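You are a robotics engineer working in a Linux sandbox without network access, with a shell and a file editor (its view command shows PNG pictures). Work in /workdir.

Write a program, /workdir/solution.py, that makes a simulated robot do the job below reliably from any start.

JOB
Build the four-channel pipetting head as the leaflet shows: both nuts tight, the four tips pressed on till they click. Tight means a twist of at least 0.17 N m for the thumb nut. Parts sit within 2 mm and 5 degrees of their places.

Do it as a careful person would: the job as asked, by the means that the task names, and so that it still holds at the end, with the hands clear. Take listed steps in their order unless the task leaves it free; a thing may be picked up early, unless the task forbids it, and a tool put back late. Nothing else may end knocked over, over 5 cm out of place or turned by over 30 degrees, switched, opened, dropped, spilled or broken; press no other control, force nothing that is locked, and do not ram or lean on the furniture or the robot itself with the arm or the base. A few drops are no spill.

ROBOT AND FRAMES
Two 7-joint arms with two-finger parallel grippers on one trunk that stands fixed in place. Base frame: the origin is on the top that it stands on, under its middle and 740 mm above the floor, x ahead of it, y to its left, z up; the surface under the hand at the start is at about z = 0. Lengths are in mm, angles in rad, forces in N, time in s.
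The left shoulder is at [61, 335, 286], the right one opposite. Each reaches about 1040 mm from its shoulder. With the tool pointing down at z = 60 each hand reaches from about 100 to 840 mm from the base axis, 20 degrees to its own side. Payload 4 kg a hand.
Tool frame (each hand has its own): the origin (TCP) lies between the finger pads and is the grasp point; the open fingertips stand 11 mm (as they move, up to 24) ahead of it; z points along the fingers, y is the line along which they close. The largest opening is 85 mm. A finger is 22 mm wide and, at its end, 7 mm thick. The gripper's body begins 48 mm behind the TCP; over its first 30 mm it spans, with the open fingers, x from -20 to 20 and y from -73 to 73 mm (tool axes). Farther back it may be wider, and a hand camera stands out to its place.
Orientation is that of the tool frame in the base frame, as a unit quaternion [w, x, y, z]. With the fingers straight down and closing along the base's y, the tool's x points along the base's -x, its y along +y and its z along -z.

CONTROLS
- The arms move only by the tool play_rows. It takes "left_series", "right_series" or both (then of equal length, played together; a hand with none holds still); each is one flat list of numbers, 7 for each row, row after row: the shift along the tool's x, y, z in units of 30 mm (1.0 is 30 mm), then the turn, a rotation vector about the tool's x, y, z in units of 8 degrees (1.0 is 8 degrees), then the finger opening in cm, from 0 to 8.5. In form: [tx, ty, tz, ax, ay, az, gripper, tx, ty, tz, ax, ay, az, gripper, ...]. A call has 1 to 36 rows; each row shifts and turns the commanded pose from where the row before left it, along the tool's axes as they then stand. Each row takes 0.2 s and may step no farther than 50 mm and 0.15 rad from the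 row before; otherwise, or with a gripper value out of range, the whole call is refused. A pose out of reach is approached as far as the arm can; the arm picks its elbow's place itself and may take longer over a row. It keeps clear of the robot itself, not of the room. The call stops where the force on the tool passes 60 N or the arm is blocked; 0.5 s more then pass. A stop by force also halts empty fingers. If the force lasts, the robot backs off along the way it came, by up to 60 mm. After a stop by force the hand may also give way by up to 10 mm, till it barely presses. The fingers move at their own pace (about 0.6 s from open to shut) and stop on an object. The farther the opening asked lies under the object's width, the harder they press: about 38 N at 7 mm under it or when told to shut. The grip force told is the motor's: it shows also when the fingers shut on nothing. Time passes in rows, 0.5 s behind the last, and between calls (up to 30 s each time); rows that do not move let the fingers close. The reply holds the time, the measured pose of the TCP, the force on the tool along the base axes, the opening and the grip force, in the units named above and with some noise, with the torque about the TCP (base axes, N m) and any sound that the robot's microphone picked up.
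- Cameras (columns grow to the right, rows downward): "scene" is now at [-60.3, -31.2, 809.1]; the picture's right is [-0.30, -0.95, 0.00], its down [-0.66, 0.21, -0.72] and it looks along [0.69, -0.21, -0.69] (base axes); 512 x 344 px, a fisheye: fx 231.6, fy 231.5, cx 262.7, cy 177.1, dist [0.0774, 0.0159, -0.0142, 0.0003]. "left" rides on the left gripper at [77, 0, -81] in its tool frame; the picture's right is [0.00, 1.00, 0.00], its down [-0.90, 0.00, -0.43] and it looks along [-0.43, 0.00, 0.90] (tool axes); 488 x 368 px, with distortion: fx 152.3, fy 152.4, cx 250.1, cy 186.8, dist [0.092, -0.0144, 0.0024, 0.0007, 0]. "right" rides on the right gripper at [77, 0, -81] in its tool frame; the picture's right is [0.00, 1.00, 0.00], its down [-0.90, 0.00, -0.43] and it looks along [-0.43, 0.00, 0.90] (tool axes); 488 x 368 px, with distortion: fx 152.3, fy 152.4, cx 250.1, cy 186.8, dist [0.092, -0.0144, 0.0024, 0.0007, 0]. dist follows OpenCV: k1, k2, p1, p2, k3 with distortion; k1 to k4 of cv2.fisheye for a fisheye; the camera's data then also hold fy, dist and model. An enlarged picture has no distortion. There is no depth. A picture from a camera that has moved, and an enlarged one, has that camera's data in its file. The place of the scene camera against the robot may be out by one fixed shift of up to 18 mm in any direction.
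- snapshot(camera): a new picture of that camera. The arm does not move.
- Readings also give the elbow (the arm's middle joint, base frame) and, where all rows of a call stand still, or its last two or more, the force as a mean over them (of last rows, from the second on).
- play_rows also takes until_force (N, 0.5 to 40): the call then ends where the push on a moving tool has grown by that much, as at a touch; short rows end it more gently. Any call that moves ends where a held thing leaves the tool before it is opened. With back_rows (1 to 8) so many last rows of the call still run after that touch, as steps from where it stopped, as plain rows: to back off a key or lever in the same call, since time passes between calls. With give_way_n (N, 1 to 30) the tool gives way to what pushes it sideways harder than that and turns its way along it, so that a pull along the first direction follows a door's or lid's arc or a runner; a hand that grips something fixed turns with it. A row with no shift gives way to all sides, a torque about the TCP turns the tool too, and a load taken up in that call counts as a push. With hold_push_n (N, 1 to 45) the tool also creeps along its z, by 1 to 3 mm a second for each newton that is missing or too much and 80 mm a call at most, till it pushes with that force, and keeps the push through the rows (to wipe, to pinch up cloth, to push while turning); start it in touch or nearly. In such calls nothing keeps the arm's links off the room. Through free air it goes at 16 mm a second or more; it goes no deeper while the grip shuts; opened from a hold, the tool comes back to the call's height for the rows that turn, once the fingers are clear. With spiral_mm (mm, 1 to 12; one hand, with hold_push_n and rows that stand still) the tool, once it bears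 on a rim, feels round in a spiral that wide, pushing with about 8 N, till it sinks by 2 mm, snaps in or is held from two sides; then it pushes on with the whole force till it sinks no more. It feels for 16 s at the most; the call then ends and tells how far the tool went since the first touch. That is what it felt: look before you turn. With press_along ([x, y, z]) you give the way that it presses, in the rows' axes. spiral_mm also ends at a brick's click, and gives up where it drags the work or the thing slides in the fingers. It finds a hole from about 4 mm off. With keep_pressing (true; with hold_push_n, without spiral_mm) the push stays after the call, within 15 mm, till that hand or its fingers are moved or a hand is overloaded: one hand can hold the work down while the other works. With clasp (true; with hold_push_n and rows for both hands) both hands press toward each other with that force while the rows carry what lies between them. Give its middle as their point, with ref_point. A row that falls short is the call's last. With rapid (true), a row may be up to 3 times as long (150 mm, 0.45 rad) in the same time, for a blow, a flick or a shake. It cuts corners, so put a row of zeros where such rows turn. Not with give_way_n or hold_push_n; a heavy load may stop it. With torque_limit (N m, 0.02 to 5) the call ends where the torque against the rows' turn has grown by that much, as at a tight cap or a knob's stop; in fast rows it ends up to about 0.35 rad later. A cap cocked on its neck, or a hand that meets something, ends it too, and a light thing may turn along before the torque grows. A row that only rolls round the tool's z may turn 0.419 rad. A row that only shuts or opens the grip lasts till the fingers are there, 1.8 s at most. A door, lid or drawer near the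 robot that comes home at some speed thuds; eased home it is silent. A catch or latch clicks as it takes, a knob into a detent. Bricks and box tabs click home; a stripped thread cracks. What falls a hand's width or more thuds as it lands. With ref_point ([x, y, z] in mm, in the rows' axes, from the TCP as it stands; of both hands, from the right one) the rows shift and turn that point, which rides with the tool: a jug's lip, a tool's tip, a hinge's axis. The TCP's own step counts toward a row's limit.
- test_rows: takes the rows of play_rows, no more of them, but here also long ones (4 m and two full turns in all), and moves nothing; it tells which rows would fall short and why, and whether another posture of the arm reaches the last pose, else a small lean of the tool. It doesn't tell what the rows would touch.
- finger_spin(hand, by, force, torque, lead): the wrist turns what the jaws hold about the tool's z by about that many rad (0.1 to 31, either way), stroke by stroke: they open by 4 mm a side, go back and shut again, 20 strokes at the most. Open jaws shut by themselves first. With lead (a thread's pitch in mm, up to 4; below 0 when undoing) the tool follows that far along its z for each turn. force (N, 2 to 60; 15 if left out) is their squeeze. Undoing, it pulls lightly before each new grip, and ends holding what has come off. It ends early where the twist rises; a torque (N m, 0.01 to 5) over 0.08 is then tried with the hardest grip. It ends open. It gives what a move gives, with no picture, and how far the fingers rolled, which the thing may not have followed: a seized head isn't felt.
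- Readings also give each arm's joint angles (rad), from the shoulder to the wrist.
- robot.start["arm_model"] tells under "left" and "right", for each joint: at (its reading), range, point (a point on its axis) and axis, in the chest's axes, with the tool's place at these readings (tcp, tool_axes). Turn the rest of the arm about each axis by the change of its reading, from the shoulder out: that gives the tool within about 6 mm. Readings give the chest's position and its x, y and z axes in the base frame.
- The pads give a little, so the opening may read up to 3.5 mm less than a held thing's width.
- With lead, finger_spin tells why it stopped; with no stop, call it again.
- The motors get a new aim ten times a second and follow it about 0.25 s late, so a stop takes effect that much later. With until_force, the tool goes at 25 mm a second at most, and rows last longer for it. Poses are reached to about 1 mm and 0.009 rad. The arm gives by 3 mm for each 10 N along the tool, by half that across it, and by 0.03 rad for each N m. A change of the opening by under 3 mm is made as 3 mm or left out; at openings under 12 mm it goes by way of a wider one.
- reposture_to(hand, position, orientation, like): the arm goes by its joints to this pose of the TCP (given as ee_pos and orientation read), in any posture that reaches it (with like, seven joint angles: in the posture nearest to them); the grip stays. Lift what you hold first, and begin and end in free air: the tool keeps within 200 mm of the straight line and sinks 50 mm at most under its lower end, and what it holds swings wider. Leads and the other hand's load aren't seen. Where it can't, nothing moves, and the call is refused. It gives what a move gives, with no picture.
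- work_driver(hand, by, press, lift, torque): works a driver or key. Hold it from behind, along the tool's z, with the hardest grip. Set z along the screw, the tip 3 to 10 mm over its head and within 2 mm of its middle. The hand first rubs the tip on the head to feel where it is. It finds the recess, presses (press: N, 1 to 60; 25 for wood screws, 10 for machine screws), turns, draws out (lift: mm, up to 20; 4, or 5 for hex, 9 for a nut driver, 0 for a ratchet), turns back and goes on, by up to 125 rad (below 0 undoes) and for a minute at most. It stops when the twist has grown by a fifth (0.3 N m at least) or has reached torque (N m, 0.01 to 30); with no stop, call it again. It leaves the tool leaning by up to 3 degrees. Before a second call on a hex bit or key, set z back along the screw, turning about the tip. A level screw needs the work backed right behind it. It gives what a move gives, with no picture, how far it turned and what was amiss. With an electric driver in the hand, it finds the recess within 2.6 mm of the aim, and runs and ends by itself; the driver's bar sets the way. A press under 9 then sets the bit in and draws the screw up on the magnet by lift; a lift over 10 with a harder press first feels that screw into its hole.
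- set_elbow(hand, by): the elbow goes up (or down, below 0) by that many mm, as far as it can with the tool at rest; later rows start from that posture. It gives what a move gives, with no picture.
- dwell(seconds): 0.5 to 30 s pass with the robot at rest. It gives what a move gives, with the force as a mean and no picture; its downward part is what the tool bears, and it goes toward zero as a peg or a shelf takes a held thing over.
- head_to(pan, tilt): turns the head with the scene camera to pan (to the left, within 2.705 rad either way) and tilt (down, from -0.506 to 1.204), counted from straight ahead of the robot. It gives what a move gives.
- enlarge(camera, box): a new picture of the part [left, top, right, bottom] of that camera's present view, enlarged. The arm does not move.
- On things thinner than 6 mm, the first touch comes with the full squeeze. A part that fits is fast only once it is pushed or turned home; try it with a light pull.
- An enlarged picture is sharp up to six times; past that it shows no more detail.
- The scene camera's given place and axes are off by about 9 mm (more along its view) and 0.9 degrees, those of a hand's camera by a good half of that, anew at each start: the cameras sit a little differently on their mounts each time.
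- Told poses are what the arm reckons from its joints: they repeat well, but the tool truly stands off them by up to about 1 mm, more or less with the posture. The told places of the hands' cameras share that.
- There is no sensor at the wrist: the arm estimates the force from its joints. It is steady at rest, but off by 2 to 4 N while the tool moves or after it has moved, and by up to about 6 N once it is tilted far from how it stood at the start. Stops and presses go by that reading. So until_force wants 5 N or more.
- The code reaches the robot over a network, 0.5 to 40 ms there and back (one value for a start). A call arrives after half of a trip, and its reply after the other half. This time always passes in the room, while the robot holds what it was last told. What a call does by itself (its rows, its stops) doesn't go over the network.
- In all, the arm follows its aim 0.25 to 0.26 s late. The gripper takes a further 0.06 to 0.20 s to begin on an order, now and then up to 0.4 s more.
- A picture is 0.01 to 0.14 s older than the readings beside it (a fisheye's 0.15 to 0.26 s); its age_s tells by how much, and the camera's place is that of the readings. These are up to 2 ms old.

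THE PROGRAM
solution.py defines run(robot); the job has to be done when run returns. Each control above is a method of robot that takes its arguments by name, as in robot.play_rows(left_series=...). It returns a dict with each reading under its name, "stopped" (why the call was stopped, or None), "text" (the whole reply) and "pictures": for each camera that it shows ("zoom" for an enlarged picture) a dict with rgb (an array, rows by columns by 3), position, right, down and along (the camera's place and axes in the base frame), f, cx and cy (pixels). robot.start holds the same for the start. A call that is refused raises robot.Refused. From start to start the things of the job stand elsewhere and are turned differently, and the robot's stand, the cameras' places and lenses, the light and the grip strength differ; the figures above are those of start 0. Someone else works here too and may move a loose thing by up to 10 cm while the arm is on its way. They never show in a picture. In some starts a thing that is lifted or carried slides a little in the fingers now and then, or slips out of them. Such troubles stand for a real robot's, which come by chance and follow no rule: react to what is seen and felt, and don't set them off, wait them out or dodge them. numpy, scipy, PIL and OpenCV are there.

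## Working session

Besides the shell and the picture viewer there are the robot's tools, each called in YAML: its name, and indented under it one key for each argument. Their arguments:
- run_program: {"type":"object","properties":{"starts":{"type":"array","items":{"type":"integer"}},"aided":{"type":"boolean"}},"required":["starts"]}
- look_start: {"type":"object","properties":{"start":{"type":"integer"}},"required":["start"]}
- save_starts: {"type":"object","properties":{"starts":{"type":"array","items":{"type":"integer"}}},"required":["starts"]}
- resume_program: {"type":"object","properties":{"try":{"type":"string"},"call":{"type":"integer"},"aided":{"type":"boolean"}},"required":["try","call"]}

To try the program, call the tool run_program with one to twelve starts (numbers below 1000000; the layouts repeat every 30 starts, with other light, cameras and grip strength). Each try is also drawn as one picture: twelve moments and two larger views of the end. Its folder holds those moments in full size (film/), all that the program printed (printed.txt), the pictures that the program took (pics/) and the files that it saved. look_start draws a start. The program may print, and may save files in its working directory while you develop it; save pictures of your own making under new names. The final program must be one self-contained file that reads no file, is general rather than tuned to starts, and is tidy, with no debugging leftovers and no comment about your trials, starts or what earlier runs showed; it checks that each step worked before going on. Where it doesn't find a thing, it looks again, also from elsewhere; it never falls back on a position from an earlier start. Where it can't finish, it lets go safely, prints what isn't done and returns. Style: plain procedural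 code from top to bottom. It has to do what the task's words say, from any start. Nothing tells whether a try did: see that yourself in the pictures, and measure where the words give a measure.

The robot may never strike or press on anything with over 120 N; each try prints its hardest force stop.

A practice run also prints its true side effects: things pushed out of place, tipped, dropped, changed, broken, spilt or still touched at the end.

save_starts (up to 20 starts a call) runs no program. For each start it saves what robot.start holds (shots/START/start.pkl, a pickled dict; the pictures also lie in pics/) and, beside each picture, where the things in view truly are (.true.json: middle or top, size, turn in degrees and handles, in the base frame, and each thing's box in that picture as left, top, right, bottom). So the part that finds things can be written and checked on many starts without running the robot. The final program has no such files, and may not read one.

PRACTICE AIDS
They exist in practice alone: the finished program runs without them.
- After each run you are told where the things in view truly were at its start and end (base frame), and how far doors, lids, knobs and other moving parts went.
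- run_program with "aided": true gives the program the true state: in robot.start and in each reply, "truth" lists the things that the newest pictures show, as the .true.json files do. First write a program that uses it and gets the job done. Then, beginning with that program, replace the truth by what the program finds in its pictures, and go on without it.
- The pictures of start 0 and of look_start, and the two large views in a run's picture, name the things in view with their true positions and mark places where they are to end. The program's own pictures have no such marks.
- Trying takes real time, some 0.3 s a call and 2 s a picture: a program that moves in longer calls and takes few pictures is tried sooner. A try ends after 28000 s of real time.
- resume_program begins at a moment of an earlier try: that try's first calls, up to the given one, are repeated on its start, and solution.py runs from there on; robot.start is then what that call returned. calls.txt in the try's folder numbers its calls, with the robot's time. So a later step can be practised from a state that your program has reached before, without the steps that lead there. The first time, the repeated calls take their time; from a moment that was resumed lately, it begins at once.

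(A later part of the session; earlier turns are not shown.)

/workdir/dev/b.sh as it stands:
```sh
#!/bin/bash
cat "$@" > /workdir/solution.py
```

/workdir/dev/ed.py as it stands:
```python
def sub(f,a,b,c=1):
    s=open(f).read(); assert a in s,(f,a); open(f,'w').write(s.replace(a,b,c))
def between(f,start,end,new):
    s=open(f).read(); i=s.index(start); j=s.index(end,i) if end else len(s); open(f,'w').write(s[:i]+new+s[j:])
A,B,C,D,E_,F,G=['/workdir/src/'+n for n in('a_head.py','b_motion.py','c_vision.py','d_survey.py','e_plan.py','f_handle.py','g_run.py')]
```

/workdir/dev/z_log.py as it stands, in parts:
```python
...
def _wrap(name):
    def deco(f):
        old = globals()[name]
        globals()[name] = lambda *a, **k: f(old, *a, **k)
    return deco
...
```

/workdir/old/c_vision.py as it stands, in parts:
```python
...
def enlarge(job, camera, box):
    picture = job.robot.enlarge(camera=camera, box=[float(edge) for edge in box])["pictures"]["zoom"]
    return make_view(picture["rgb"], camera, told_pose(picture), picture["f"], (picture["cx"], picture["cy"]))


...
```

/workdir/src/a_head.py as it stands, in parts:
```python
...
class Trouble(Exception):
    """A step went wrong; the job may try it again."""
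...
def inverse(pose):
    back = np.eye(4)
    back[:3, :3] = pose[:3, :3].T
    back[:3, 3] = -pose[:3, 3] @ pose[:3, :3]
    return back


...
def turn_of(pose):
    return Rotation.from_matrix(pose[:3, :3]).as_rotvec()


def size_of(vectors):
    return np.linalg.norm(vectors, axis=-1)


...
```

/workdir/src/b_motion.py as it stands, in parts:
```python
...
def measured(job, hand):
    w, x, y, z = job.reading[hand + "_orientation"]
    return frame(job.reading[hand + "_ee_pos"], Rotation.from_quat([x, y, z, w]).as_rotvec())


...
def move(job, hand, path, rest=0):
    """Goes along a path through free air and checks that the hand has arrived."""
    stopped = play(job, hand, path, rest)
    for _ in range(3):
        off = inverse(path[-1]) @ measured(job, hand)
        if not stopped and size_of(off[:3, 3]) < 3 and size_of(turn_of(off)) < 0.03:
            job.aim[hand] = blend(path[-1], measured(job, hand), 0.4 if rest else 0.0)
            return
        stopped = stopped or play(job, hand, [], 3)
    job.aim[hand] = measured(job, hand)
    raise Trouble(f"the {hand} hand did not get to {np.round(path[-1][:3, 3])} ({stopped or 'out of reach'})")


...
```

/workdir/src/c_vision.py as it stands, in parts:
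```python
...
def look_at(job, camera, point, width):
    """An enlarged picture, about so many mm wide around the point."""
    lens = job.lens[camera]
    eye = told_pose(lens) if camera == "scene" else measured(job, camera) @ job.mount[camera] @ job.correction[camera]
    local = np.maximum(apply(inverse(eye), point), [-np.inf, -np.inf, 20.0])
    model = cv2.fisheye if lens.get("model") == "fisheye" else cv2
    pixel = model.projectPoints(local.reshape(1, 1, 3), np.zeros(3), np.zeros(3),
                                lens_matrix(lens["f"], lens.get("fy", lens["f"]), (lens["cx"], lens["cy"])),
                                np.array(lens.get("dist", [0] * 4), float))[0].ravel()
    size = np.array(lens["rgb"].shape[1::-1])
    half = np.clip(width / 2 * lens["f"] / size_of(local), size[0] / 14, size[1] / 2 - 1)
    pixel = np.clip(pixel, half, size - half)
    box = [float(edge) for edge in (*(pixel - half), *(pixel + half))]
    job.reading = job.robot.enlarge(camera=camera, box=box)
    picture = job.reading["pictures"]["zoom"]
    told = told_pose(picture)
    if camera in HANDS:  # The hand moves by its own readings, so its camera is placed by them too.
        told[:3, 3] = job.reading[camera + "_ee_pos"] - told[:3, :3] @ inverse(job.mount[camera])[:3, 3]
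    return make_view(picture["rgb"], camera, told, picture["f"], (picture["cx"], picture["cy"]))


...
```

run_program:
  starts: [30,31,32,33,34,35,36,37,38,39,40,41]
  aided: true

```text
start 30: the program crashed; ended at 27 s after 23 calls; force stops 0; side effects: none; picture: runs/020_start30/film.png
truly, at the start (base frame, mm): piston middle [291.0, 253.0, 46.0], turned 83.0 degrees; seal ring middle [282.0, 45.0, 8.0], turned -56.0 degrees; cylinder middle [255.0, -422.0, 32.0], turned -51.0 degrees; piston middle [286.0, 211.0, 46.0], turned 83.0 degrees; seal ring middle [447.0, -59.0, 5.0], turned 108.0 degrees; cylinder middle [418.0, -157.0, 32.0], turned -79.0 degrees; piston middle [281.0, 169.0, 46.0], turned 83.0 degrees; seal ring middle [161.0, 266.0, 5.0], turned 165.0 degrees; cylinder middle [228.0, -55.0, 32.0], turned -164.0 degrees; piston middle [276.0, 128.0, 46.0], turned 83.0 degrees; seal ring middle [484.0, 47.0, 5.0], turned -108.0 degrees; cylinder middle [456.0, -173.0, 32.0], turned -114.0 degrees; guide plate middle [469.0, 223.0, 18.0], turned -128.0 degrees; clamp plate middle [516.0, 186.0, 18.0], turned -128.0 degrees; pipette tip middle [341.0, -235.0, 54.0], turned 95.0 degrees; pipette tip middle [345.0, -277.0, 54.0], turned 95.0 degrees
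truly, at the end (base frame, mm): piston middle [291.0, 253.0, 46.0], turned 83.0 degrees; seal ring middle [282.0, 45.0, 8.0], turned -56.0 degrees; cylinder middle [255.0, -422.0, 32.0], turned -51.0 degrees; piston middle [286.0, 211.0, 46.0], turned 83.0 degrees; seal ring middle [447.0, -59.0, 5.0], turned 108.0 degrees; cylinder middle [418.0, -157.0, 32.0], turned -79.0 degrees; piston middle [281.0, 169.0, 46.0], turned 83.0 degrees; seal ring middle [161.0, 266.0, 5.0], turned 165.0 degrees; cylinder middle [228.0, -55.0, 32.0], turned -164.0 degrees; piston middle [276.0, 128.0, 46.0], turned 83.0 degrees; seal ring middle [484.0, 47.0, 5.0], turned -108.0 degrees; cylinder middle [456.0, -173.0, 32.0], turned -114.0 degrees; guide plate middle [469.0, 223.0, 18.0], turned -128.0 degrees; clamp plate middle [516.0, 186.0, 18.0], turned -128.0 degrees; pipette tip middle [341.0, -235.0, 54.0], turned 95.0 degrees; pipette tip middle [345.0, -277.0, 54.0], turned 95.0 degrees
Traceback (most recent call last):
  File "solution.py", line 1509, in run
    find_the_head(job)
    ~~~~~~~~~~~~~^^^^^
  File "solution.py", line 1402, in find_the_head
    find_surroundings(job, view)
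    ~~~~~~~~~~~~~~~~~^^^^^^^^^^^
  File "solution.py", line 825, in find_surroundings
    hide_known(job, view, job.things)
    ~~~~~~~~~~^^^^^^^^^^^^^^^^^^^^^^^
  File "solution.py", line 818, in hide_known
    for thing in things + [link for hand in HANDS if hand != view.camera for link in arm_links(job, hand)]:
                                                                                     ~~~~~~~~~^^^^^^^^^^^
  File "solution.py", line 266, in arm_links
    tool = measured(job, hand)
  File "solution.py", line 307, in measured
    w, x, y, z = job.reading[hand + "_orientation"]
                 ~~~~~~~~~~~^^^^^^^^^^^^^^^^^^^^^^^
KeyError: 'left_orientation'

start 31: the program crashed; ended at 26 s after 23 calls; force stops 0; side effects: none; picture: runs/020_start31/film.png
truly, at the start (base frame, mm): piston middle [274.0, 328.0, 46.0], turned 66.0 degrees; seal ring middle [634.0, 213.0, 5.0], turned 39.0 degrees; cylinder middle [449.0, 67.0, 32.0], turned 113.0 degrees; piston middle [257.0, 290.0, 46.0], turned 66.0 degrees; seal ring middle [383.0, 108.0, 8.0], turned 59.0 degrees; cylinder middle [333.0, 180.0, 32.0], turned -85.0 degrees; piston middle [240.0, 251.0, 46.0], turned 66.0 degrees; seal ring middle [530.0, 268.0, 5.0], turned 129.0 degrees; cylinder middle [392.0, -243.0, 32.0], turned -113.0 degrees; piston middle [224.0, 213.0, 46.0], turned 66.0 degrees; seal ring middle [417.0, 15.0, 5.0], turned 130.0 degrees; cylinder middle [487.0, -136.0, 32.0], turned -96.0 degrees; guide plate middle [394.0, 301.0, 18.0], turned -115.0 degrees; clamp plate middle [449.0, 275.0, 18.0], turned -115.0 degrees; pipette tip middle [327.0, -119.0, 54.0], turned 85.0 degrees; pipette tip middle [323.0, -161.0, 54.0], turned 85.0 degrees
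truly, at the end (base frame, mm): piston middle [274.0, 328.0, 46.0], turned 66.0 degrees; seal ring middle [634.0, 213.0, 5.0], turned 39.0 degrees; cylinder middle [449.0, 67.0, 32.0], turned 113.0 degrees; piston middle [257.0, 290.0, 46.0], turned 66.0 degrees; seal ring middle [383.0, 108.0, 8.0], turned 59.0 degrees; cylinder middle [333.0, 180.0, 32.0], turned -85.0 degrees; piston middle [240.0, 251.0, 46.0], turned 66.0 degrees; seal ring middle [530.0, 268.0, 5.0], turned 129.0 degrees; cylinder middle [392.0, -243.0, 32.0], turned -113.0 degrees; piston middle [224.0, 213.0, 46.0], turned 66.0 degrees; seal ring middle [417.0, 15.0, 5.0], turned 130.0 degrees; cylinder middle [487.0, -136.0, 32.0], turned -96.0 degrees; guide plate middle [394.0, 301.0, 18.0], turned -115.0 degrees; clamp plate middle [449.0, 275.0, 18.0], turned -115.0 degrees; pipette tip middle [327.0, -119.0, 54.0], turned 85.0 degrees; pipette tip middle [323.0, -161.0, 54.0], turned 85.0 degrees
Traceback (most recent call last):
  File "solution.py", line 1509, in run
    find_the_head(job)
    ~~~~~~~~~~~~~^^^^^
  File "solution.py", line 1402, in find_the_head
    find_surroundings(job, view)
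    ~~~~~~~~~~~~~~~~~^^^^^^^^^^^
  File "solution.py", line 825, in find_surroundings
    hide_known(job, view, job.things)
    ~~~~~~~~~~^^^^^^^^^^^^^^^^^^^^^^^
  File "solution.py", line 818, in hide_known
    for thing in things + [link for hand in HANDS if hand != view.camera for link in arm_links(job, hand)]:
                                                                                     ~~~~~~~~~^^^^^^^^^^^
  File "solution.py", line 266, in arm_links
    tool = measured(job, hand)
  File "solution.py", line 307, in measured
    w, x, y, z = job.reading[hand + "_orientation"]
                 ~~~~~~~~~~~^^^^^^^^^^^^^^^^^^^^^^^
KeyError: 'left_orientation'

start 32: the program crashed; ended at 26 s after 23 calls; force stops 0; side effects: none; picture: runs/020_start32/film.png
truly, at the start (base frame, mm): piston middle [357.0, 181.0, 46.0], turned 92.0 degrees; seal ring middle [327.0, 106.0, 17.0], turned -141.0 degrees; cylinder middle [403.0, -427.0, 32.0], turned -92.0 degrees; piston middle [358.0, 139.0, 46.0], turned 92.0 degrees; seal ring middle [226.0, -119.0, 5.0], turned -1.0 degrees; cylinder middle [498.0, -273.0, 32.0], turned 45.0 degrees; piston middle [359.0, 97.0, 46.0], turned 92.0 degrees; seal ring middle [457.0, -216.0, 5.0], turned 122.0 degrees; cylinder middle [266.0, -184.0, 32.0], turned -82.0 degrees; piston middle [360.0, 55.0, 46.0], turned 92.0 degrees; cylinder middle [276.0, -513.0, 32.0], turned -102.0 degrees; guide plate middle [449.0, 89.0, 18.0], turned -97.0 degrees; clamp plate middle [509.0, 81.0, 18.0], turned -97.0 degrees; pipette tip middle [336.0, -324.0, 54.0], turned 92.0 degrees; pipette tip middle [337.0, -366.0, 54.0], turned 92.0 degrees; pipette tip middle [338.0, -408.0, 54.0], turned 92.0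 degrees
truly, at the end (base frame, mm): piston middle [357.0, 181.0, 46.0], turned 92.0 degrees; seal ring middle [327.0, 106.0, 17.0], turned -141.0 degrees; cylinder middle [403.0, -427.0, 32.0], turned -92.0 degrees; piston middle [358.0, 139.0, 46.0], turned 92.0 degrees; seal ring middle [226.0, -119.0, 5.0], turned -1.0 degrees; cylinder middle [498.0, -273.0, 32.0], turned 45.0 degrees; piston middle [359.0, 97.0, 46.0], turned 92.0 degrees; seal ring middle [457.0, -216.0, 5.0], turned 122.0 degrees; cylinder middle [266.0, -184.0, 32.0], turned -82.0 degrees; piston middle [360.0, 55.0, 46.0], turned 92.0 degrees; cylinder middle [276.0, -513.0, 32.0], turned -102.0 degrees; guide plate middle [449.0, 89.0, 18.0], turned -97.0 degrees; clamp plate middle [509.0, 81.0, 18.0], turned -97.0 degrees; pipette tip middle [336.0, -324.0, 54.0], turned 92.0 degrees; pipette tip middle [337.0, -366.0, 54.0], turned 92.0 degrees; pipette tip middle [338.0, -408.0, 54.0], turned 92.0 degrees
Traceback (most recent call last):
  File "solution.py", line 1509, in run
    find_the_head(job)
    ~~~~~~~~~~~~~^^^^^
  File "solution.py", line 1402, in find_the_head
    find_surroundings(job, view)
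    ~~~~~~~~~~~~~~~~~^^^^^^^^^^^
  File "solution.py", line 825, in find_surroundings
    hide_known(job, view, job.things)
    ~~~~~~~~~~^^^^^^^^^^^^^^^^^^^^^^^
  File "solution.py", line 818, in hide_known
    for thing in things + [link for hand in HANDS if hand != view.camera for link in arm_links(job, hand)]:
                                                                                     ~~~~~~~~~^^^^^^^^^^^
  File "solution.py", line 266, in arm_links
    tool = measured(job, hand)
  File "solution.py", line 307, in measured
    w, x, y, z = job.reading[hand + "_orientation"]
                 ~~~~~~~~~~~^^^^^^^^^^^^^^^^^^^^^^^
KeyError: 'left_orientation'

start 33: the program crashed; ended at 27 s after 23 calls; force stops 0; side effects: none; picture: runs/020_start33/film.png
truly, at the start (base frame, mm): piston middle [364.0, 297.0, 46.0], turned 88.0 degrees; seal ring middle [266.0, 59.0, 5.0], turned 7.0 degrees; cylinder middle [184.0, -14.0, 32.0], turned -49.0 degrees; piston middle [362.0, 255.0, 46.0], turned 88.0 degrees; seal ring middle [125.0, 197.0, 5.0], turned 112.0 degrees; cylinder middle [269.0, -91.0, 32.0], turned -100.0 degrees; piston middle [361.0, 213.0, 46.0], turned 88.0 degrees; seal ring middle [614.0, 128.0, 5.0], turned 130.0 degrees; cylinder middle [294.0, -29.0, 40.0], turned -59.0 degrees; piston middle [360.0, 171.0, 46.0], turned 88.0 degrees; seal ring middle [404.0, 3.0, 5.0], turned -66.0 degrees; cylinder middle [504.0, -184.0, 32.0], turned -99.0 degrees; guide plate middle [430.0, 195.0, 18.0], turned -90.0 degrees; clamp plate middle [490.0, 195.0, 18.0], turned -90.0 degrees; pipette tip middle [292.0, -268.0, 54.0], turned 64.0 degrees; pipette tip middle [274.0, -306.0, 54.0], turned 64.0 degrees
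truly, at the end (base frame, mm): piston middle [364.0, 297.0, 46.0], turned 88.0 degrees; seal ring middle [266.0, 59.0, 5.0], turned 7.0 degrees; cylinder middle [184.0, -14.0, 32.0], turned -49.0 degrees; piston middle [362.0, 255.0, 46.0], turned 88.0 degrees; seal ring middle [125.0, 197.0, 5.0], turned 112.0 degrees; cylinder middle [269.0, -91.0, 32.0], turned -100.0 degrees; piston middle [361.0, 213.0, 46.0], turned 88.0 degrees; cylinder middle [294.0, -29.0, 40.0], turned -59.0 degrees; piston middle [360.0, 171.0, 46.0], turned 88.0 degrees; seal ring middle [404.0, 3.0, 5.0], turned -66.0 degrees; cylinder middle [504.0, -184.0, 32.0], turned -99.0 degrees; guide plate middle [430.0, 195.0, 18.0], turned -90.0 degrees; clamp plate middle [490.0, 195.0, 18.0], turned -90.0 degrees; pipette tip middle [292.0, -268.0, 54.0], turned 64.0 degrees; pipette tip middle [274.0, -306.0, 54.0], turned 64.0 degrees; pipette tip middle [256.0, -344.0, 54.0], turned 64.0 degrees
Traceback (most recent call last):
  File "solution.py", line 1509, in run
    find_the_head(job)
    ~~~~~~~~~~~~~^^^^^
  File "solution.py", line 1402, in find_the_head
    find_surroundings(job, view)
    ~~~~~~~~~~~~~~~~~^^^^^^^^^^^
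  File "solution.py", line 825, in find_surroundings
    hide_known(job, view, job.things)
    ~~~~~~~~~~^^^^^^^^^^^^^^^^^^^^^^^
  File "solution.py", line 818, in hide_known
    for thing in things + [link for hand in HANDS if hand != view.camera for link in arm_links(job, hand)]:
                                                                                     ~~~~~~~~~^^^^^^^^^^^
  File "solution.py", line 266, in arm_links
    tool = measured(job, hand)
  File "solution.py", line 307, in measured
    w, x, y, z = job.reading[hand + "_orientation"]
                 ~~~~~~~~~~~^^^^^^^^^^^^^^^^^^^^^^^
KeyError: 'left_orientation'

start 34: the program crashed; ended at 28 s after 23 calls; force stops 0; side effects: none; picture: runs/020_start34/film.png
truly, at the start (base frame, mm): piston middle [308.0, 256.0, 46.0], turned 83.0 degrees; seal ring middle [373.0, 3.0, 5.0], turned 32.0 degrees; cylinder middle [375.0, -352.0, 8.0], turned -84.0 degrees; piston middle [303.0, 214.0, 46.0], turned 83.0 degrees; seal ring middle [194.0, -60.0, 5.0], turned 101.0 degrees; cylinder middle [408.0, -98.0, 32.0], turned 58.0 degrees; piston middle [298.0, 173.0, 46.0], turned 83.0 degrees; seal ring middle [114.0, 209.0, 5.0], turned -75.0 degrees; cylinder middle [199.0, -298.0, 32.0], turned 100.0 degrees; piston middle [293.0, 131.0, 46.0], turned 83.0 degrees; seal ring middle [261.0, 363.0, 5.0], turned -33.0 degrees; cylinder middle [378.0, -306.0, 32.0], turned 28.0 degrees; guide plate middle [406.0, 196.0, 18.0], turned -97.0 degrees; clamp plate middle [465.0, 189.0, 18.0], turned -97.0 degrees; pipette tip middle [304.0, -214.0, 54.0], turned 95.0 degrees; pipette tip middle [308.0, -256.0, 54.0], turned 95.0 degrees
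truly, at the end (base frame, mm): piston middle [308.0, 256.0, 46.0], turned 83.0 degrees; seal ring middle [373.0, 3.0, 5.0], turned 32.0 degrees; cylinder middle [375.0, -352.0, 8.0], turned -84.0 degrees; piston middle [303.0, 214.0, 46.0], turned 83.0 degrees; seal ring middle [194.0, -60.0, 5.0], turned 101.0 degrees; cylinder middle [408.0, -98.0, 32.0], turned 58.0 degrees; piston middle [298.0, 173.0, 46.0], turned 83.0 degrees; seal ring middle [114.0, 209.0, 5.0], turned -75.0 degrees; cylinder middle [199.0, -298.0, 32.0], turned 100.0 degrees; piston middle [293.0, 131.0, 46.0], turned 83.0 degrees; seal ring middle [261.0, 363.0, 5.0], turned -33.0 degrees; cylinder middle [378.0, -306.0, 32.0], turned 28.0 degrees; guide plate middle [406.0, 196.0, 18.0], turned -97.0 degrees; clamp plate middle [465.0, 189.0, 18.0], turned -97.0 degrees; pipette tip middle [304.0, -214.0, 54.0], turned 95.0 degrees; pipette tip middle [308.0, -256.0, 54.0], turned 95.0 degrees
Traceback (most recent call last):
  File "solution.py", line 1509, in run
    find_the_head(job)
    ~~~~~~~~~~~~~^^^^^
  File "solution.py", line 1402, in find_the_head
    find_surroundings(job, view)
    ~~~~~~~~~~~~~~~~~^^^^^^^^^^^
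  File "solution.py", line 825, in find_surroundings
    hide_known(job, view, job.things)
    ~~~~~~~~~~^^^^^^^^^^^^^^^^^^^^^^^
  File "solution.py", line 818, in hide_known
    for thing in things + [link for hand in HANDS if hand != view.camera for link in arm_links(job, hand)]:
                                                                                     ~~~~~~~~~^^^^^^^^^^^
  File "solution.py", line 266, in arm_links
    tool = measured(job, hand)
  File "solution.py", line 307, in measured
    w, x, y, z = job.reading[hand + "_orientation"]
                 ~~~~~~~~~~~^^^^^^^^^^^^^^^^^^^^^^^
KeyError: 'left_orientation'

start 35: the program crashed; ended at 26 s after 23 calls; force stops 0; side effects: none; picture: runs/020_start35/film.png
truly, at the start (base frame, mm): piston middle [292.0, 284.0, 46.0], turned 61.0 degrees; seal ring middle [234.0, 63.0, 5.0], turned 3.0 degrees; cylinder middle [426.0, -225.0, 32.0], turned 2.0 degrees; piston middle [271.0, 247.0, 46.0], turned 61.0 degrees; seal ring middle [382.0, 210.0, 5.0], turned -60.0 degrees; cylinder middle [254.0, -225.0, 32.0], turned -157.0 degrees; piston middle [251.0, 210.0, 46.0], turned 61.0 degrees; seal ring middle [368.0, 486.0, 5.0], turned -171.0 degrees; cylinder middle [456.0, -175.0, 32.0], turned 90.0 degrees; piston middle [231.0, 173.0, 46.0], turned 61.0 degrees; seal ring middle [495.0, 130.0, 5.0], turned -17.0 degrees; cylinder middle [361.0, 39.0, 40.0], turned -108.0 degrees; guide plate middle [487.0, 311.0, 18.0], turned -104.0 degrees; clamp plate middle [545.0, 296.0, 18.0], turned -104.0 degrees; pipette tip middle [401.0, -146.0, 54.0], turned 81.0 degrees; pipette tip middle [394.0, -188.0, 54.0], turned 81.0 degrees
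truly, at the end (base frame, mm): piston middle [292.0, 284.0, 46.0], turned 61.0 degrees; seal ring middle [234.0, 63.0, 5.0], turned 3.0 degrees; cylinder middle [426.0, -225.0, 32.0], turned 2.0 degrees; piston middle [271.0, 247.0, 46.0], turned 61.0 degrees; seal ring middle [382.0, 210.0, 5.0], turned -60.0 degrees; cylinder middle [254.0, -225.0, 32.0], turned -157.0 degrees; piston middle [251.0, 210.0, 46.0], turned 61.0 degrees; seal ring middle [368.0, 486.0, 5.0], turned -171.0 degrees; cylinder middle [456.0, -175.0, 32.0], turned 90.0 degrees; piston middle [231.0, 173.0, 46.0], turned 61.0 degrees; seal ring middle [495.0, 130.0, 5.0], turned -17.0 degrees; cylinder middle [361.0, 39.0, 40.0], turned -108.0 degrees; guide plate middle [487.0, 311.0, 18.0], turned -104.0 degrees; clamp plate middle [545.0, 296.0, 18.0], turned -104.0 degrees; pipette tip middle [401.0, -146.0, 54.0], turned 81.0 degrees; pipette tip middle [394.0, -188.0, 54.0], turned 81.0 degrees
Traceback (most recent call last):
  File "solution.py", line 1509, in run
    find_the_head(job)
    ~~~~~~~~~~~~~^^^^^
  File "solution.py", line 1402, in find_the_head
    find_surroundings(job, view)
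    ~~~~~~~~~~~~~~~~~^^^^^^^^^^^
  File "solution.py", line 825, in find_surroundings
    hide_known(job, view, job.things)
    ~~~~~~~~~~^^^^^^^^^^^^^^^^^^^^^^^
  File "solution.py", line 818, in hide_known
    for thing in things + [link for hand in HANDS if hand != view.camera for link in arm_links(job, hand)]:
                                                                                     ~~~~~~~~~^^^^^^^^^^^
  File "solution.py", line 266, in arm_links
    tool = measured(job, hand)
  File "solution.py", line 307, in measured
    w, x, y, z = job.reading[hand + "_orientation"]
                 ~~~~~~~~~~~^^^^^^^^^^^^^^^^^^^^^^^
KeyError: 'left_orientation'

start 36: the program crashed; ended at 27 s after 23 calls; force stops 0; side effects: none; picture: runs/020_start36/film.png
truly, at the start (base frame, mm): piston middle [240.0, 170.0, 46.0], turned 91.0 degrees; cylinder middle [341.0, -311.0, 32.0], turned -121.0 degrees; piston middle [241.0, 128.0, 46.0], turned 91.0 degrees; seal ring middle [256.0, 281.0, 5.0], turned -117.0 degrees; piston middle [242.0, 86.0, 46.0], turned 91.0 degrees; piston middle [243.0, 44.0, 46.0], turned 91.0 degrees; guide plate middle [334.0, 83.0, 18.0], turned -99.0 degrees; clamp plate middle [393.0, 73.0, 18.0], turned -99.0 degrees; pipette tip middle [248.0, -315.0, 54.0], turned 106.0 degrees; pipette tip middle [260.0, -355.0, 54.0], turned 106.0 degrees; pipette tip middle [272.0, -395.0, 54.0], turned 106.0 degrees; pipette tip middle [283.0, -436.0, 54.0], turned 106.0 degrees; thumb nut middle [301.0, -109.0, 7.0], turned 132.0 degrees; thumb nut middle [325.0, -185.0, 7.0], turned -160.0 degrees; leaflet middle [534.0, -245.0, 133.0], turned -90.0 degrees; plate rest middle [363.0, 78.0, 7.0], turned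 -99.0 degrees
truly, at the end (base frame, mm): piston middle [240.0, 170.0, 46.0], turned 91.0 degrees; cylinder middle [341.0, -311.0, 32.0], turned -121.0 degrees; piston middle [241.0, 128.0, 46.0], turned 91.0 degrees; seal ring middle [256.0, 281.0, 5.0], turned -117.0 degrees; piston middle [242.0, 86.0, 46.0], turned 91.0 degrees; piston middle [243.0, 44.0, 46.0], turned 91.0 degrees; guide plate middle [334.0, 83.0, 18.0], turned -99.0 degrees; clamp plate middle [393.0, 73.0, 18.0], turned -99.0 degrees; pipette tip middle [272.0, -395.0, 54.0], turned 106.0 degrees; pipette tip middle [283.0, -436.0, 54.0], turned 106.0 degrees; thumb nut middle [301.0, -109.0, 7.0], turned 132.0 degrees; thumb nut middle [325.0, -185.0, 7.0], turned -160.0 degrees
Traceback (most recent call last):
  File "solution.py", line 1509, in run
    find_the_head(job)
    ~~~~~~~~~~~~~^^^^^
  File "solution.py", line 1402, in find_the_head
    find_surroundings(job, view)
    ~~~~~~~~~~~~~~~~~^^^^^^^^^^^
  File "solution.py", line 825, in find_surroundings
    hide_known(job, view, job.things)
    ~~~~~~~~~~^^^^^^^^^^^^^^^^^^^^^^^
  File "solution.py", line 818, in hide_known
    for thing in things + [link for hand in HANDS if hand != view.camera for link in arm_links(job, hand)]:
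                                                                                     ~~~~~~~~~^^^^^^^^^^^
  File "solution.py", line 266, in arm_links
    tool = measured(job, hand)
  File "solution.py", line 307, in measured
    w, x, y, z = job.reading[hand + "_orientation"]
                 ~~~~~~~~~~~^^^^^^^^^^^^^^^^^^^^^^^
KeyError: 'left_orientation'

start 37: the program crashed; ended at 27 s after 23 calls; force stops 0; side effects: none; picture: runs/020_start37/film.png
truly, at the start (base frame, mm): piston middle [172.0, 86.0, 46.0], turned 78.0 degrees; seal ring middle [97.0, 207.0, 5.0], turned -160.0 degrees; cylinder middle [331.0, -212.0, 32.0], turned 43.0 degrees; piston middle [163.0, 45.0, 46.0], turned 78.0 degrees; seal ring middle [376.0, -38.0, 5.0], turned 83.0 degrees; cylinder middle [373.0, -212.0, 32.0], turned -128.0 degrees; piston middle [154.0, 4.0, 46.0], turned 78.0 degrees; seal ring middle [120.0, -234.0, 5.0], turned -142.0 degrees; cylinder middle [282.0, -104.0, 32.0], turned 147.0 degrees; piston middle [145.0, -37.0, 46.0], turned 78.0 degrees; seal ring middle [322.0, -143.0, 5.0], turned 130.0 degrees; cylinder middle [375.0, -328.0, 32.0], turned -80.0 degrees; guide plate middle [304.0, 87.0, 18.0], turned -55.0 degrees; clamp plate middle [354.0, 121.0, 18.0], turned -55.0 degrees; pipette tip middle [272.0, -356.0, 54.0], turned 77.0 degrees; pipette tip middle [262.0, -396.0, 54.0], turned 77.0 degrees
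truly, at the end (base frame, mm): cylinder middle [331.0, -212.0, 32.0], turned 43.0 degrees; seal ring middle [376.0, -38.0, 5.0], turned 83.0 degrees; cylinder middle [373.0, -212.0, 32.0], turned -128.0 degrees; cylinder middle [282.0, -104.0, 32.0], turned 147.0 degrees; seal ring middle [322.0, -143.0, 5.0], turned 130.0 degrees; cylinder middle [375.0, -328.0, 32.0], turned -80.0 degrees; guide plate middle [304.0, 87.0, 18.0], turned -55.0 degrees; clamp plate middle [354.0, 121.0, 18.0], turned -55.0 degrees; pipette tip middle [272.0, -356.0, 54.0], turned 77.0 degrees; pipette tip middle [262.0, -396.0, 54.0], turned 77.0 degrees; pipette tip middle [252.0, -437.0, 54.0], turned 77.0 degrees; pipette tip middle [242.0, -478.0, 54.0], turned 77.0 degrees; thumb nut middle [329.0, -47.0, 7.0], turned 70.0 degrees; thumb nut middle [332.0, -319.0, 7.0], turned 78.0 degrees
Traceback (most recent call last):
  File "solution.py", line 1509, in run
    find_the_head(job)
    ~~~~~~~~~~~~~^^^^^
  File "solution.py", line 1402, in find_the_head
    find_surroundings(job, view)
    ~~~~~~~~~~~~~~~~~^^^^^^^^^^^
  File "solution.py", line 825, in find_surroundings
    hide_known(job, view, job.things)
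    ~~~~~~~~~~^^^^^^^^^^^^^^^^^^^^^^^
  File "solution.py", line 818, in hide_known
    for thing in things + [link for hand in HANDS if hand != view.camera for link in arm_links(job, hand)]:
                                                                                     ~~~~~~~~~^^^^^^^^^^^
  File "solution.py", line 266, in arm_links
    tool = measured(job, hand)
  File "solution.py", line 307, in measured
    w, x, y, z = job.reading[hand + "_orientation"]
                 ~~~~~~~~~~~^^^^^^^^^^^^^^^^^^^^^^^
KeyError: 'left_orientation'

start 38: the program crashed; ended at 28 s after 23 calls; force stops 0; side effects: none; picture: runs/020_start38/film.png
truly, at the start (base frame, mm): piston middle [258.0, 300.0, 46.0], turned 96.0 degrees; seal ring middle [145.0, 176.0, 5.0], turned 153.0 degrees; cylinder middle [336.0, 44.0, 32.0], turned 1.0 degrees; piston middle [262.0, 258.0, 46.0], turned 96.0 degrees; seal ring middle [407.0, 49.0, 5.0], turned -115.0 degrees; cylinder middle [173.0, -92.0, 32.0], turned -85.0 degrees; piston middle [266.0, 216.0, 46.0], turned 96.0 degrees; seal ring middle [250.0, 23.0, 13.0], turned 101.0 degrees; cylinder middle [200.0, -10.0, 32.0], turned -32.0 degrees; piston middle [270.0, 174.0, 46.0], turned 96.0 degrees; seal ring middle [338.0, 338.0, 5.0], turned -127.0 degrees; cylinder middle [219.0, -357.0, 32.0], turned -166.0 degrees; guide plate middle [402.0, 276.0, 18.0], turned -108.0 degrees; clamp plate middle [459.0, 257.0, 18.0], turned -108.0 degrees; pipette tip middle [223.0, -170.0, 54.0], turned 83.0 degrees; pipette tip middle [218.0, -212.0, 54.0], turned 83.0 degrees
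truly, at the end (base frame, mm): piston middle [258.0, 300.0, 46.0], turned 96.0 degrees; seal ring middle [145.0, 176.0, 5.0], turned 153.0 degrees; cylinder middle [336.0, 44.0, 32.0], turned 1.0 degrees; piston middle [262.0, 258.0, 46.0], turned 96.0 degrees; seal ring middle [407.0, 49.0, 5.0], turned -115.0 degrees; cylinder middle [173.0, -92.0, 32.0], turned -85.0 degrees; piston middle [266.0, 216.0, 46.0], turned 96.0 degrees; seal ring middle [250.0, 23.0, 13.0], turned 101.0 degrees; cylinder middle [200.0, -10.0, 32.0], turned -32.0 degrees; piston middle [270.0, 174.0, 46.0], turned 96.0 degrees; seal ring middle [338.0, 338.0, 5.0], turned -127.0 degrees; cylinder middle [219.0, -357.0, 32.0], turned -166.0 degrees; guide plate middle [402.0, 276.0, 18.0], turned -108.0 degrees; clamp plate middle [459.0, 257.0, 18.0], turned -108.0 degrees; pipette tip middle [223.0, -170.0, 54.0], turned 83.0 degrees; thumb nut middle [157.0, -14.0, 7.0], turned -28.0 degrees
Traceback (most recent call last):
  File "solution.py", line 1509, in run
    find_the_head(job)
    ~~~~~~~~~~~~~^^^^^
  File "solution.py", line 1402, in find_the_head
    find_surroundings(job, view)
    ~~~~~~~~~~~~~~~~~^^^^^^^^^^^
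  File "solution.py", line 825, in find_surroundings
    hide_known(job, view, job.things)
    ~~~~~~~~~~^^^^^^^^^^^^^^^^^^^^^^^
  File "solution.py", line 818, in hide_known
    for thing in things + [link for hand in HANDS if hand != view.camera for link in arm_links(job, hand)]:
                                                                                     ~~~~~~~~~^^^^^^^^^^^
  File "solution.py", line 266, in arm_links
    tool = measured(job, hand)
  File "solution.py", line 307, in measured
    w, x, y, z = job.reading[hand + "_orientation"]
                 ~~~~~~~~~~~^^^^^^^^^^^^^^^^^^^^^^^
KeyError: 'left_orientation'

start 39: the program ran to its end; ended at 16 s after 6 calls; force stops 0; side effects: none; picture: runs/020_start39/film.png
truly, at the start (base frame, mm): piston middle [221.0, 163.0, 46.0], turned 93.0 degrees; seal ring middle [379.0, -71.0, 5.0], turned -163.0 degrees; cylinder middle [382.0, -354.0, 32.0], turned -24.0 degrees; piston middle [224.0, 121.0, 46.0], turned 93.0 degrees; cylinder middle [411.0, -166.0, 32.0], turned 120.0 degrees; piston middle [226.0, 79.0, 46.0], turned 93.0 degrees; seal ring middle [197.0, -48.0, 5.0], turned 14.0 degrees; cylinder middle [345.0, -162.0, 32.0], turned 2.0 degrees; piston middle [228.0, 37.0, 46.0], turned 93.0 degrees; seal ring middle [360.0, -112.0, 5.0], turned -154.0 degrees; cylinder middle [205.0, -273.0, 32.0], turned 166.0 degrees; guide plate middle [459.0, 73.0, 18.0], turned -89.0 degrees; clamp plate middle [519.0, 74.0, 18.0], turned -89.0 degrees; pipette tip middle [289.0, -326.0, 54.0], turned 98.0 degrees; pipette tip middle [294.0, -368.0, 54.0], turned 98.0 degrees; pipette tip middle [300.0, -410.0, 54.0], turned 98.0 degrees
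truly, at the end (base frame, mm): piston middle [221.0, 163.0, 46.0], turned 93.0 degrees; seal ring middle [379.0, -71.0, 5.0], turned -163.0 degrees; cylinder middle [382.0, -354.0, 32.0], turned -24.0 degrees; piston middle [224.0, 121.0, 46.0], turned 93.0 degrees; cylinder middle [411.0, -166.0, 32.0], turned 120.0 degrees; piston middle [226.0, 79.0, 46.0], turned 93.0 degrees; seal ring middle [197.0, -48.0, 5.0], turned 14.0 degrees; cylinder middle [345.0, -162.0, 32.0], turned 2.0 degrees; piston middle [228.0, 37.0, 46.0], turned 93.0 degrees; seal ring middle [360.0, -112.0, 5.0], turned -154.0 degrees; cylinder middle [205.0, -273.0, 32.0], turned 166.0 degrees; guide plate middle [459.0, 73.0, 18.0], turned -89.0 degrees; clamp plate middle [519.0, 74.0, 18.0], turned -89.0 degrees; pipette tip middle [289.0, -326.0, 54.0], turned 98.0 degrees; pipette tip middle [294.0, -368.0, 54.0], turned 98.0 degrees; pipette tip middle [300.0, -410.0, 54.0], turned 98.0 degrees
Stopped: the left hand did not get to [421.  45. 810.] (out of reach). Not done: piston, piston, piston, piston, guide plate, seal ring, seal ring, seal ring, seal ring, cylinder, cylinder, cylinder, cylinder, clamp plate, thumb nut, thumb nut, tip, tip, tip, tip

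start 40: the program crashed; ended at 27 s after 23 calls; force stops 0; side effects: none; picture: runs/020_start40/film.png
truly, at the start (base frame, mm): piston middle [297.0, 206.0, 46.0], turned 101.0 degrees; seal ring middle [161.0, 64.0, 5.0], turned -86.0 degrees; cylinder middle [289.0, -464.0, 32.0], turned 60.0 degrees; piston middle [305.0, 165.0, 46.0], turned 101.0 degrees; seal ring middle [330.0, 15.0, 13.0], turned 46.0 degrees; cylinder middle [212.0, -143.0, 32.0], turned 57.0 degrees; piston middle [313.0, 123.0, 46.0], turned 101.0 degrees; seal ring middle [257.0, 48.0, 17.0], turned -76.0 degrees; cylinder middle [407.0, -430.0, 32.0], turned -53.0 degrees; piston middle [321.0, 82.0, 46.0], turned 101.0 degrees; seal ring middle [420.0, -131.0, 5.0], turned -171.0 degrees; cylinder middle [472.0, -162.0, 32.0], turned -122.0 degrees; guide plate middle [440.0, 118.0, 18.0], turned -70.0 degrees; clamp plate middle [497.0, 138.0, 18.0], turned -70.0 degrees; pipette tip middle [352.0, -279.0, 54.0], turned 85.0 degrees; pipette tip middle [349.0, -321.0, 54.0], turned 85.0 degrees
truly, at the end (base frame, mm): cylinder middle [289.0, -464.0, 32.0], turned 60.0 degrees; seal ring middle [330.0, 15.0, 13.0], turned 46.0 degrees; cylinder middle [407.0, -430.0, 32.0], turned -53.0 degrees; seal ring middle [420.0, -131.0, 5.0], turned -171.0 degrees; cylinder middle [472.0, -162.0, 32.0], turned -122.0 degrees; guide plate middle [440.0, 118.0, 18.0], turned -70.0 degrees; clamp plate middle [497.0, 138.0, 18.0], turned -70.0 degrees; pipette tip middle [352.0, -279.0, 54.0], turned 85.0 degrees; pipette tip middle [349.0, -321.0, 54.0], turned 85.0 degrees; thumb nut middle [199.0, -188.0, 7.0], turned -127.0 degrees
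Traceback (most recent call last):
  File "solution.py", line 1509, in run
    find_the_head(job)
    ~~~~~~~~~~~~~^^^^^
  File "solution.py", line 1402, in find_the_head
    find_surroundings(job, view)
    ~~~~~~~~~~~~~~~~~^^^^^^^^^^^
  File "solution.py", line 825, in find_surroundings
    hide_known(job, view, job.things)
    ~~~~~~~~~~^^^^^^^^^^^^^^^^^^^^^^^
  File "solution.py", line 818, in hide_known
    for thing in things + [link for hand in HANDS if hand != view.camera for link in arm_links(job, hand)]:
                                                                                     ~~~~~~~~~^^^^^^^^^^^
  File "solution.py", line 266, in arm_links
    tool = measured(job, hand)
  File "solution.py", line 307, in measured
    w, x, y, z = job.reading[hand + "_orientation"]
                 ~~~~~~~~~~~^^^^^^^^^^^^^^^^^^^^^^^
KeyError: 'left_orientation'

start 41: the program crashed; ended at 27 s after 23 calls; force stops 0; side effects: none; picture: runs/020_start41/film.png
truly, at the start (base frame, mm): piston middle [274.0, 310.0, 46.0], turned 91.0 degrees; seal ring middle [382.0, -19.0, 5.0], turned -88.0 degrees; cylinder middle [454.0, -98.0, 32.0], turned 29.0 degrees; piston middle [274.0, 268.0, 46.0], turned 91.0 degrees; cylinder middle [461.0, 38.0, 32.0], turned 147.0 degrees; piston middle [275.0, 226.0, 46.0], turned 91.0 degrees; seal ring middle [400.0, 62.0, 5.0], turned -168.0 degrees; cylinder middle [218.0, -195.0, 44.0], turned -57.0 degrees; piston middle [275.0, 184.0, 46.0], turned 91.0 degrees; seal ring middle [387.0, -82.0, 5.0], turned 13.0 degrees; cylinder middle [424.0, -55.0, 32.0], turned 165.0 degrees; guide plate middle [370.0, 206.0, 18.0], turned -79.0 degrees; clamp plate middle [429.0, 217.0, 18.0], turned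 -79.0 degrees; pipette tip middle [259.0, -202.0, 54.0], turned 102.0 degrees; pipette tip middle [267.0, -244.0, 54.0], turned 102.0 degrees; pipette tip middle [276.0, -285.0, 54.0], turned 102.0 degrees
truly, at the end (base frame, mm): piston middle [274.0, 310.0, 46.0], turned 91.0 degrees; seal ring middle [382.0, -19.0, 5.0], turned -88.0 degrees; cylinder middle [454.0, -98.0, 32.0], turned 29.0 degrees; piston middle [274.0, 268.0, 46.0], turned 91.0 degrees; cylinder middle [461.0, 38.0, 32.0], turned 147.0 degrees; piston middle [275.0, 226.0, 46.0], turned 91.0 degrees; seal ring middle [400.0, 62.0, 5.0], turned -168.0 degrees; cylinder middle [218.0, -195.0, 44.0], turned -57.0 degrees; piston middle [275.0, 184.0, 46.0], turned 91.0 degrees; seal ring middle [387.0, -82.0, 5.0], turned 13.0 degrees; cylinder middle [424.0, -55.0, 32.0], turned 165.0 degrees; guide plate middle [370.0, 206.0, 18.0], turned -79.0 degrees; clamp plate middle [429.0, 217.0, 18.0], turned -79.0 degrees; pipette tip middle [259.0, -202.0, 54.0], turned 102.0 degrees; pipette tip middle [267.0, -244.0, 54.0], turned 102.0 degrees; pipette tip middle [276.0, -285.0, 54.0], turned 102.0 degrees
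Traceback (most recent call last):
  File "solution.py", line 1509, in run
    find_the_head(job)
    ~~~~~~~~~~~~~^^^^^
  File "solution.py", line 1402, in find_the_head
    find_surroundings(job, view)
    ~~~~~~~~~~~~~~~~~^^^^^^^^^^^
  File "solution.py", line 825, in find_surroundings
    hide_known(job, view, job.things)
    ~~~~~~~~~~^^^^^^^^^^^^^^^^^^^^^^^
  File "solution.py", line 818, in hide_known
    for thing in things + [link for hand in HANDS if hand != view.camera for link in arm_links(job, hand)]:
                                                                                     ~~~~~~~~~^^^^^^^^^^^
  File "solution.py", line 266, in arm_links
    tool = measured(job, hand)
  File "solution.py", line 307, in measured
    w, x, y, z = job.reading[hand + "_orientation"]
                 ~~~~~~~~~~~^^^^^^^^^^^^^^^^^^^^^^^
KeyError: 'left_orientation'
```

```bash
cd /workdir && cat runs/020_start39/log.txt | cut -c1-600; echo; head -8 runs/020_start3{0,1,6}/log.txt | cut -c1-300; cat runs/020_start39/calls.txt | cut -c1-200
```

```text
   1.2 c2     reposture_to left 8.9 [0.72 0.04 0.05 1.58 0.   1.52 0.01] [319.2, 125.4, 379.7]
  15.9 c6   MOVEFAIL left at [422.1  47.8 810.5] goal [420.99  44.89 810.  ] [ 0.   -0.   -0.01] [ 0.67 -0.19  0.02  1.07 -0.02  0.98  0.01] ["left joints allow a turn about the tool's z of: [3.316, -3.316]"]
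  15.9 c6 PRINT Stopped: the left hand did not get to [421.  45. 810.] (out of reach). Not done: piston, piston, piston, piston, guide plate, seal ring, seal ring, seal ring, seal ring, cylinder, cylinder, cylinder, cylinder, clamp plate, thumb nut, thumb nut, tip, tip, tip, tip

==> runs/020_start30/log.txt <==
   1.2 c2     reposture_to left 9.4 [ 0.31  0.04 -0.16  1.58  0.01  1.52 -0.  ] [355.3, 182.5, 379.6]
  14.0 c5     reposture_to right 21.9 [-0.06  0.06 -0.41  1.57  0.02  1.52 -0.02] [372.0, -220.7, 379.7]

==> runs/020_start31/log.txt <==
   0.9 c2     reposture_to left 8.3 [0.18 0.04 0.01 1.58 0.   1.52 0.  ] [385.3, 274.4, 380.2]
  13.0 c5     reposture_to right 20.7 [ 0.11  0.06 -0.54  1.57  0.03  1.52 -0.02] [326.9, -135.2, 380.0]

==> runs/020_start36/log.txt <==
   1.3 c2     reposture_to left 9.4 [ 0.25  0.04 -0.15  1.58  0.01  1.51 -0.  ] [364.3, 201.1, 379.7]
  14.5 c5     reposture_to right 22.3 [-0.04  0.04 -0.18  1.58  0.01  1.51 -0.01] [387.3, -286.8, 379.9]
1 1.2 s play_rows
2 8.9 s reposture_to
3 12.6 s play_rows
4 13.7 s play_rows
5 14.8 s play_rows
6 15.9 s play_rows
```

View /workdir/runs/020_start39/film.png

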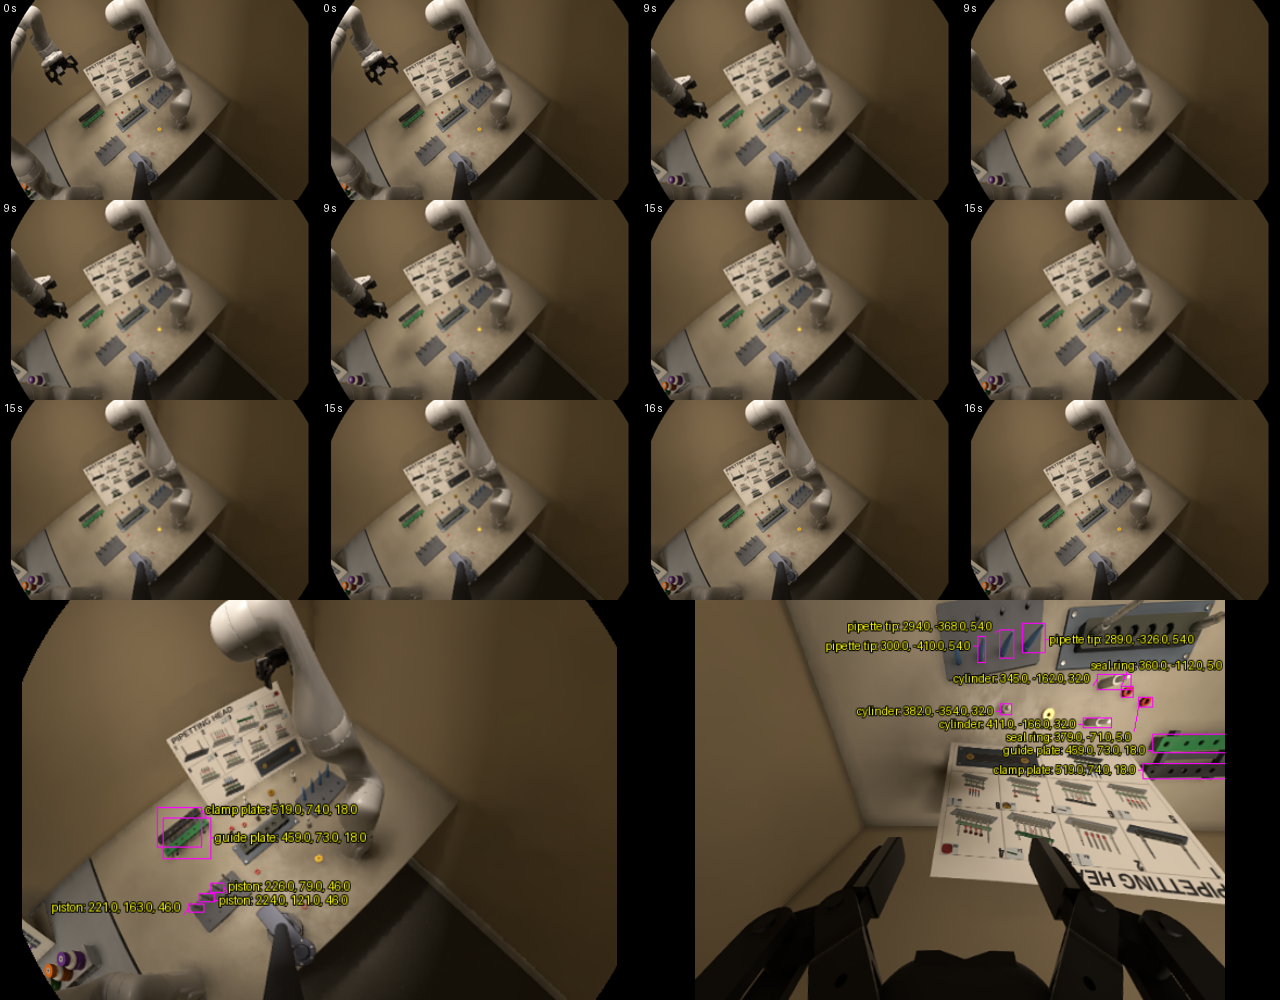

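```bash
cd /workdir && cat > /tmp/p.py <<'EOF'
exec(open('dev/ed.py').read())
sub(C, '''    job.reading = job.robot.enlarge(camera=camera, box=box)
    picture = job.reading["pictures"]["zoom"]
''', '''    picture = job.robot.enlarge(camera=camera, box=box)["pictures"]["zoom"]
''')
sub(B, '''    for _ in range(3):
        off = inverse(path[-1]) @ measured(job, hand)
        if not stopped and size_of(off[:3, 3]) < 3 and size_of(turn_of(off)) < 0.03:''', '''    for allowed in (3, 3, 7):
        off = inverse(path[-1]) @ measured(job, hand)
        if not stopped and size_of(off[:3, 3]) < allowed and size_of(turn_of(off)) < allowed / 100:''')
EOF
python3 /tmp/p.py
cat > dev/z_smoke.py <<'EOF'
_S = [0]
@_wrap('fit_part')
def _(old, job, kind, place):
    _S[0] += 1
    if _S[0] > 2: raise Trouble('smoke')
    old(job, kind, place)
EOF
dev/b.sh src/*.py dev/z_log.py dev/z_smoke.py
```

```text
(no output)
```

run_program:
  starts: [39]
  aided: true

```text
start 39: the program ran to its end; ended at 195 s after 107 calls; force stops 0; side effects: none; picture: runs/021_start39/film.png
truly, at the start (base frame, mm): piston middle [221.0, 163.0, 46.0], turned 93.0 degrees; seal ring middle [379.0, -71.0, 5.0], turned -163.0 degrees; cylinder middle [382.0, -354.0, 32.0], turned -24.0 degrees; piston middle [224.0, 121.0, 46.0], turned 93.0 degrees; cylinder middle [411.0, -166.0, 32.0], turned 120.0 degrees; piston middle [226.0, 79.0, 46.0], turned 93.0 degrees; seal ring middle [197.0, -48.0, 5.0], turned 14.0 degrees; cylinder middle [345.0, -162.0, 32.0], turned 2.0 degrees; piston middle [228.0, 37.0, 46.0], turned 93.0 degrees; seal ring middle [360.0, -112.0, 5.0], turned -154.0 degrees; cylinder middle [205.0, -273.0, 32.0], turned 166.0 degrees; guide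 plate middle [459.0, 73.0, 18.0], turned -89.0 degrees; clamp plate middle [519.0, 74.0, 18.0], turned -89.0 degrees; pipette tip middle [289.0, -326.0, 54.0], turned 98.0 degrees; pipette tip middle [294.0, -368.0, 54.0], turned 98.0 degrees; pipette tip middle [300.0, -410.0, 54.0], turned 98.0 degrees
truly, at the end (base frame, mm): piston middle [221.0, 163.0, 46.0], turned 93.0 degrees; seal ring middle [379.0, -71.0, 5.0], turned -163.0 degrees; cylinder middle [382.0, -354.0, 32.0], turned -24.0 degrees; piston middle [224.0, 121.0, 46.0], turned 93.0 degrees; cylinder middle [411.0, -166.0, 32.0], turned 120.0 degrees; piston middle [280.0, -132.0, 62.0], turned 78.0 degrees; seal ring middle [197.0, -48.0, 5.0], turned 14.0 degrees; cylinder middle [345.0, -162.0, 32.0], turned 2.0 degrees; piston middle [280.0, -104.0, 62.0], turned 90.0 degrees; seal ring middle [360.0, -112.0, 5.0], turned -154.0 degrees; cylinder middle [205.0, -273.0, 32.0], turned 166.0 degrees; guide plate middle [459.0, 73.0, 18.0], turned -89.0 degrees; clamp plate middle [519.0, 74.0, 18.0], turned -89.0 degrees; pipette tip middle [289.0, -326.0, 54.0], turned 98.0 degrees; pipette tip middle [294.0, -368.0, 54.0], turned 98.0 degrees; pipette tip middle [300.0, -410.0, 54.0], turned 98.0 degrees
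Stopped: smoke. Not done: piston, piston, guide plate, seal ring, seal ring, seal ring, seal ring, cylinder, cylinder, cylinder, cylinder, clamp plate, thumb nut, thumb nut, tip, tip, tip, tip
```

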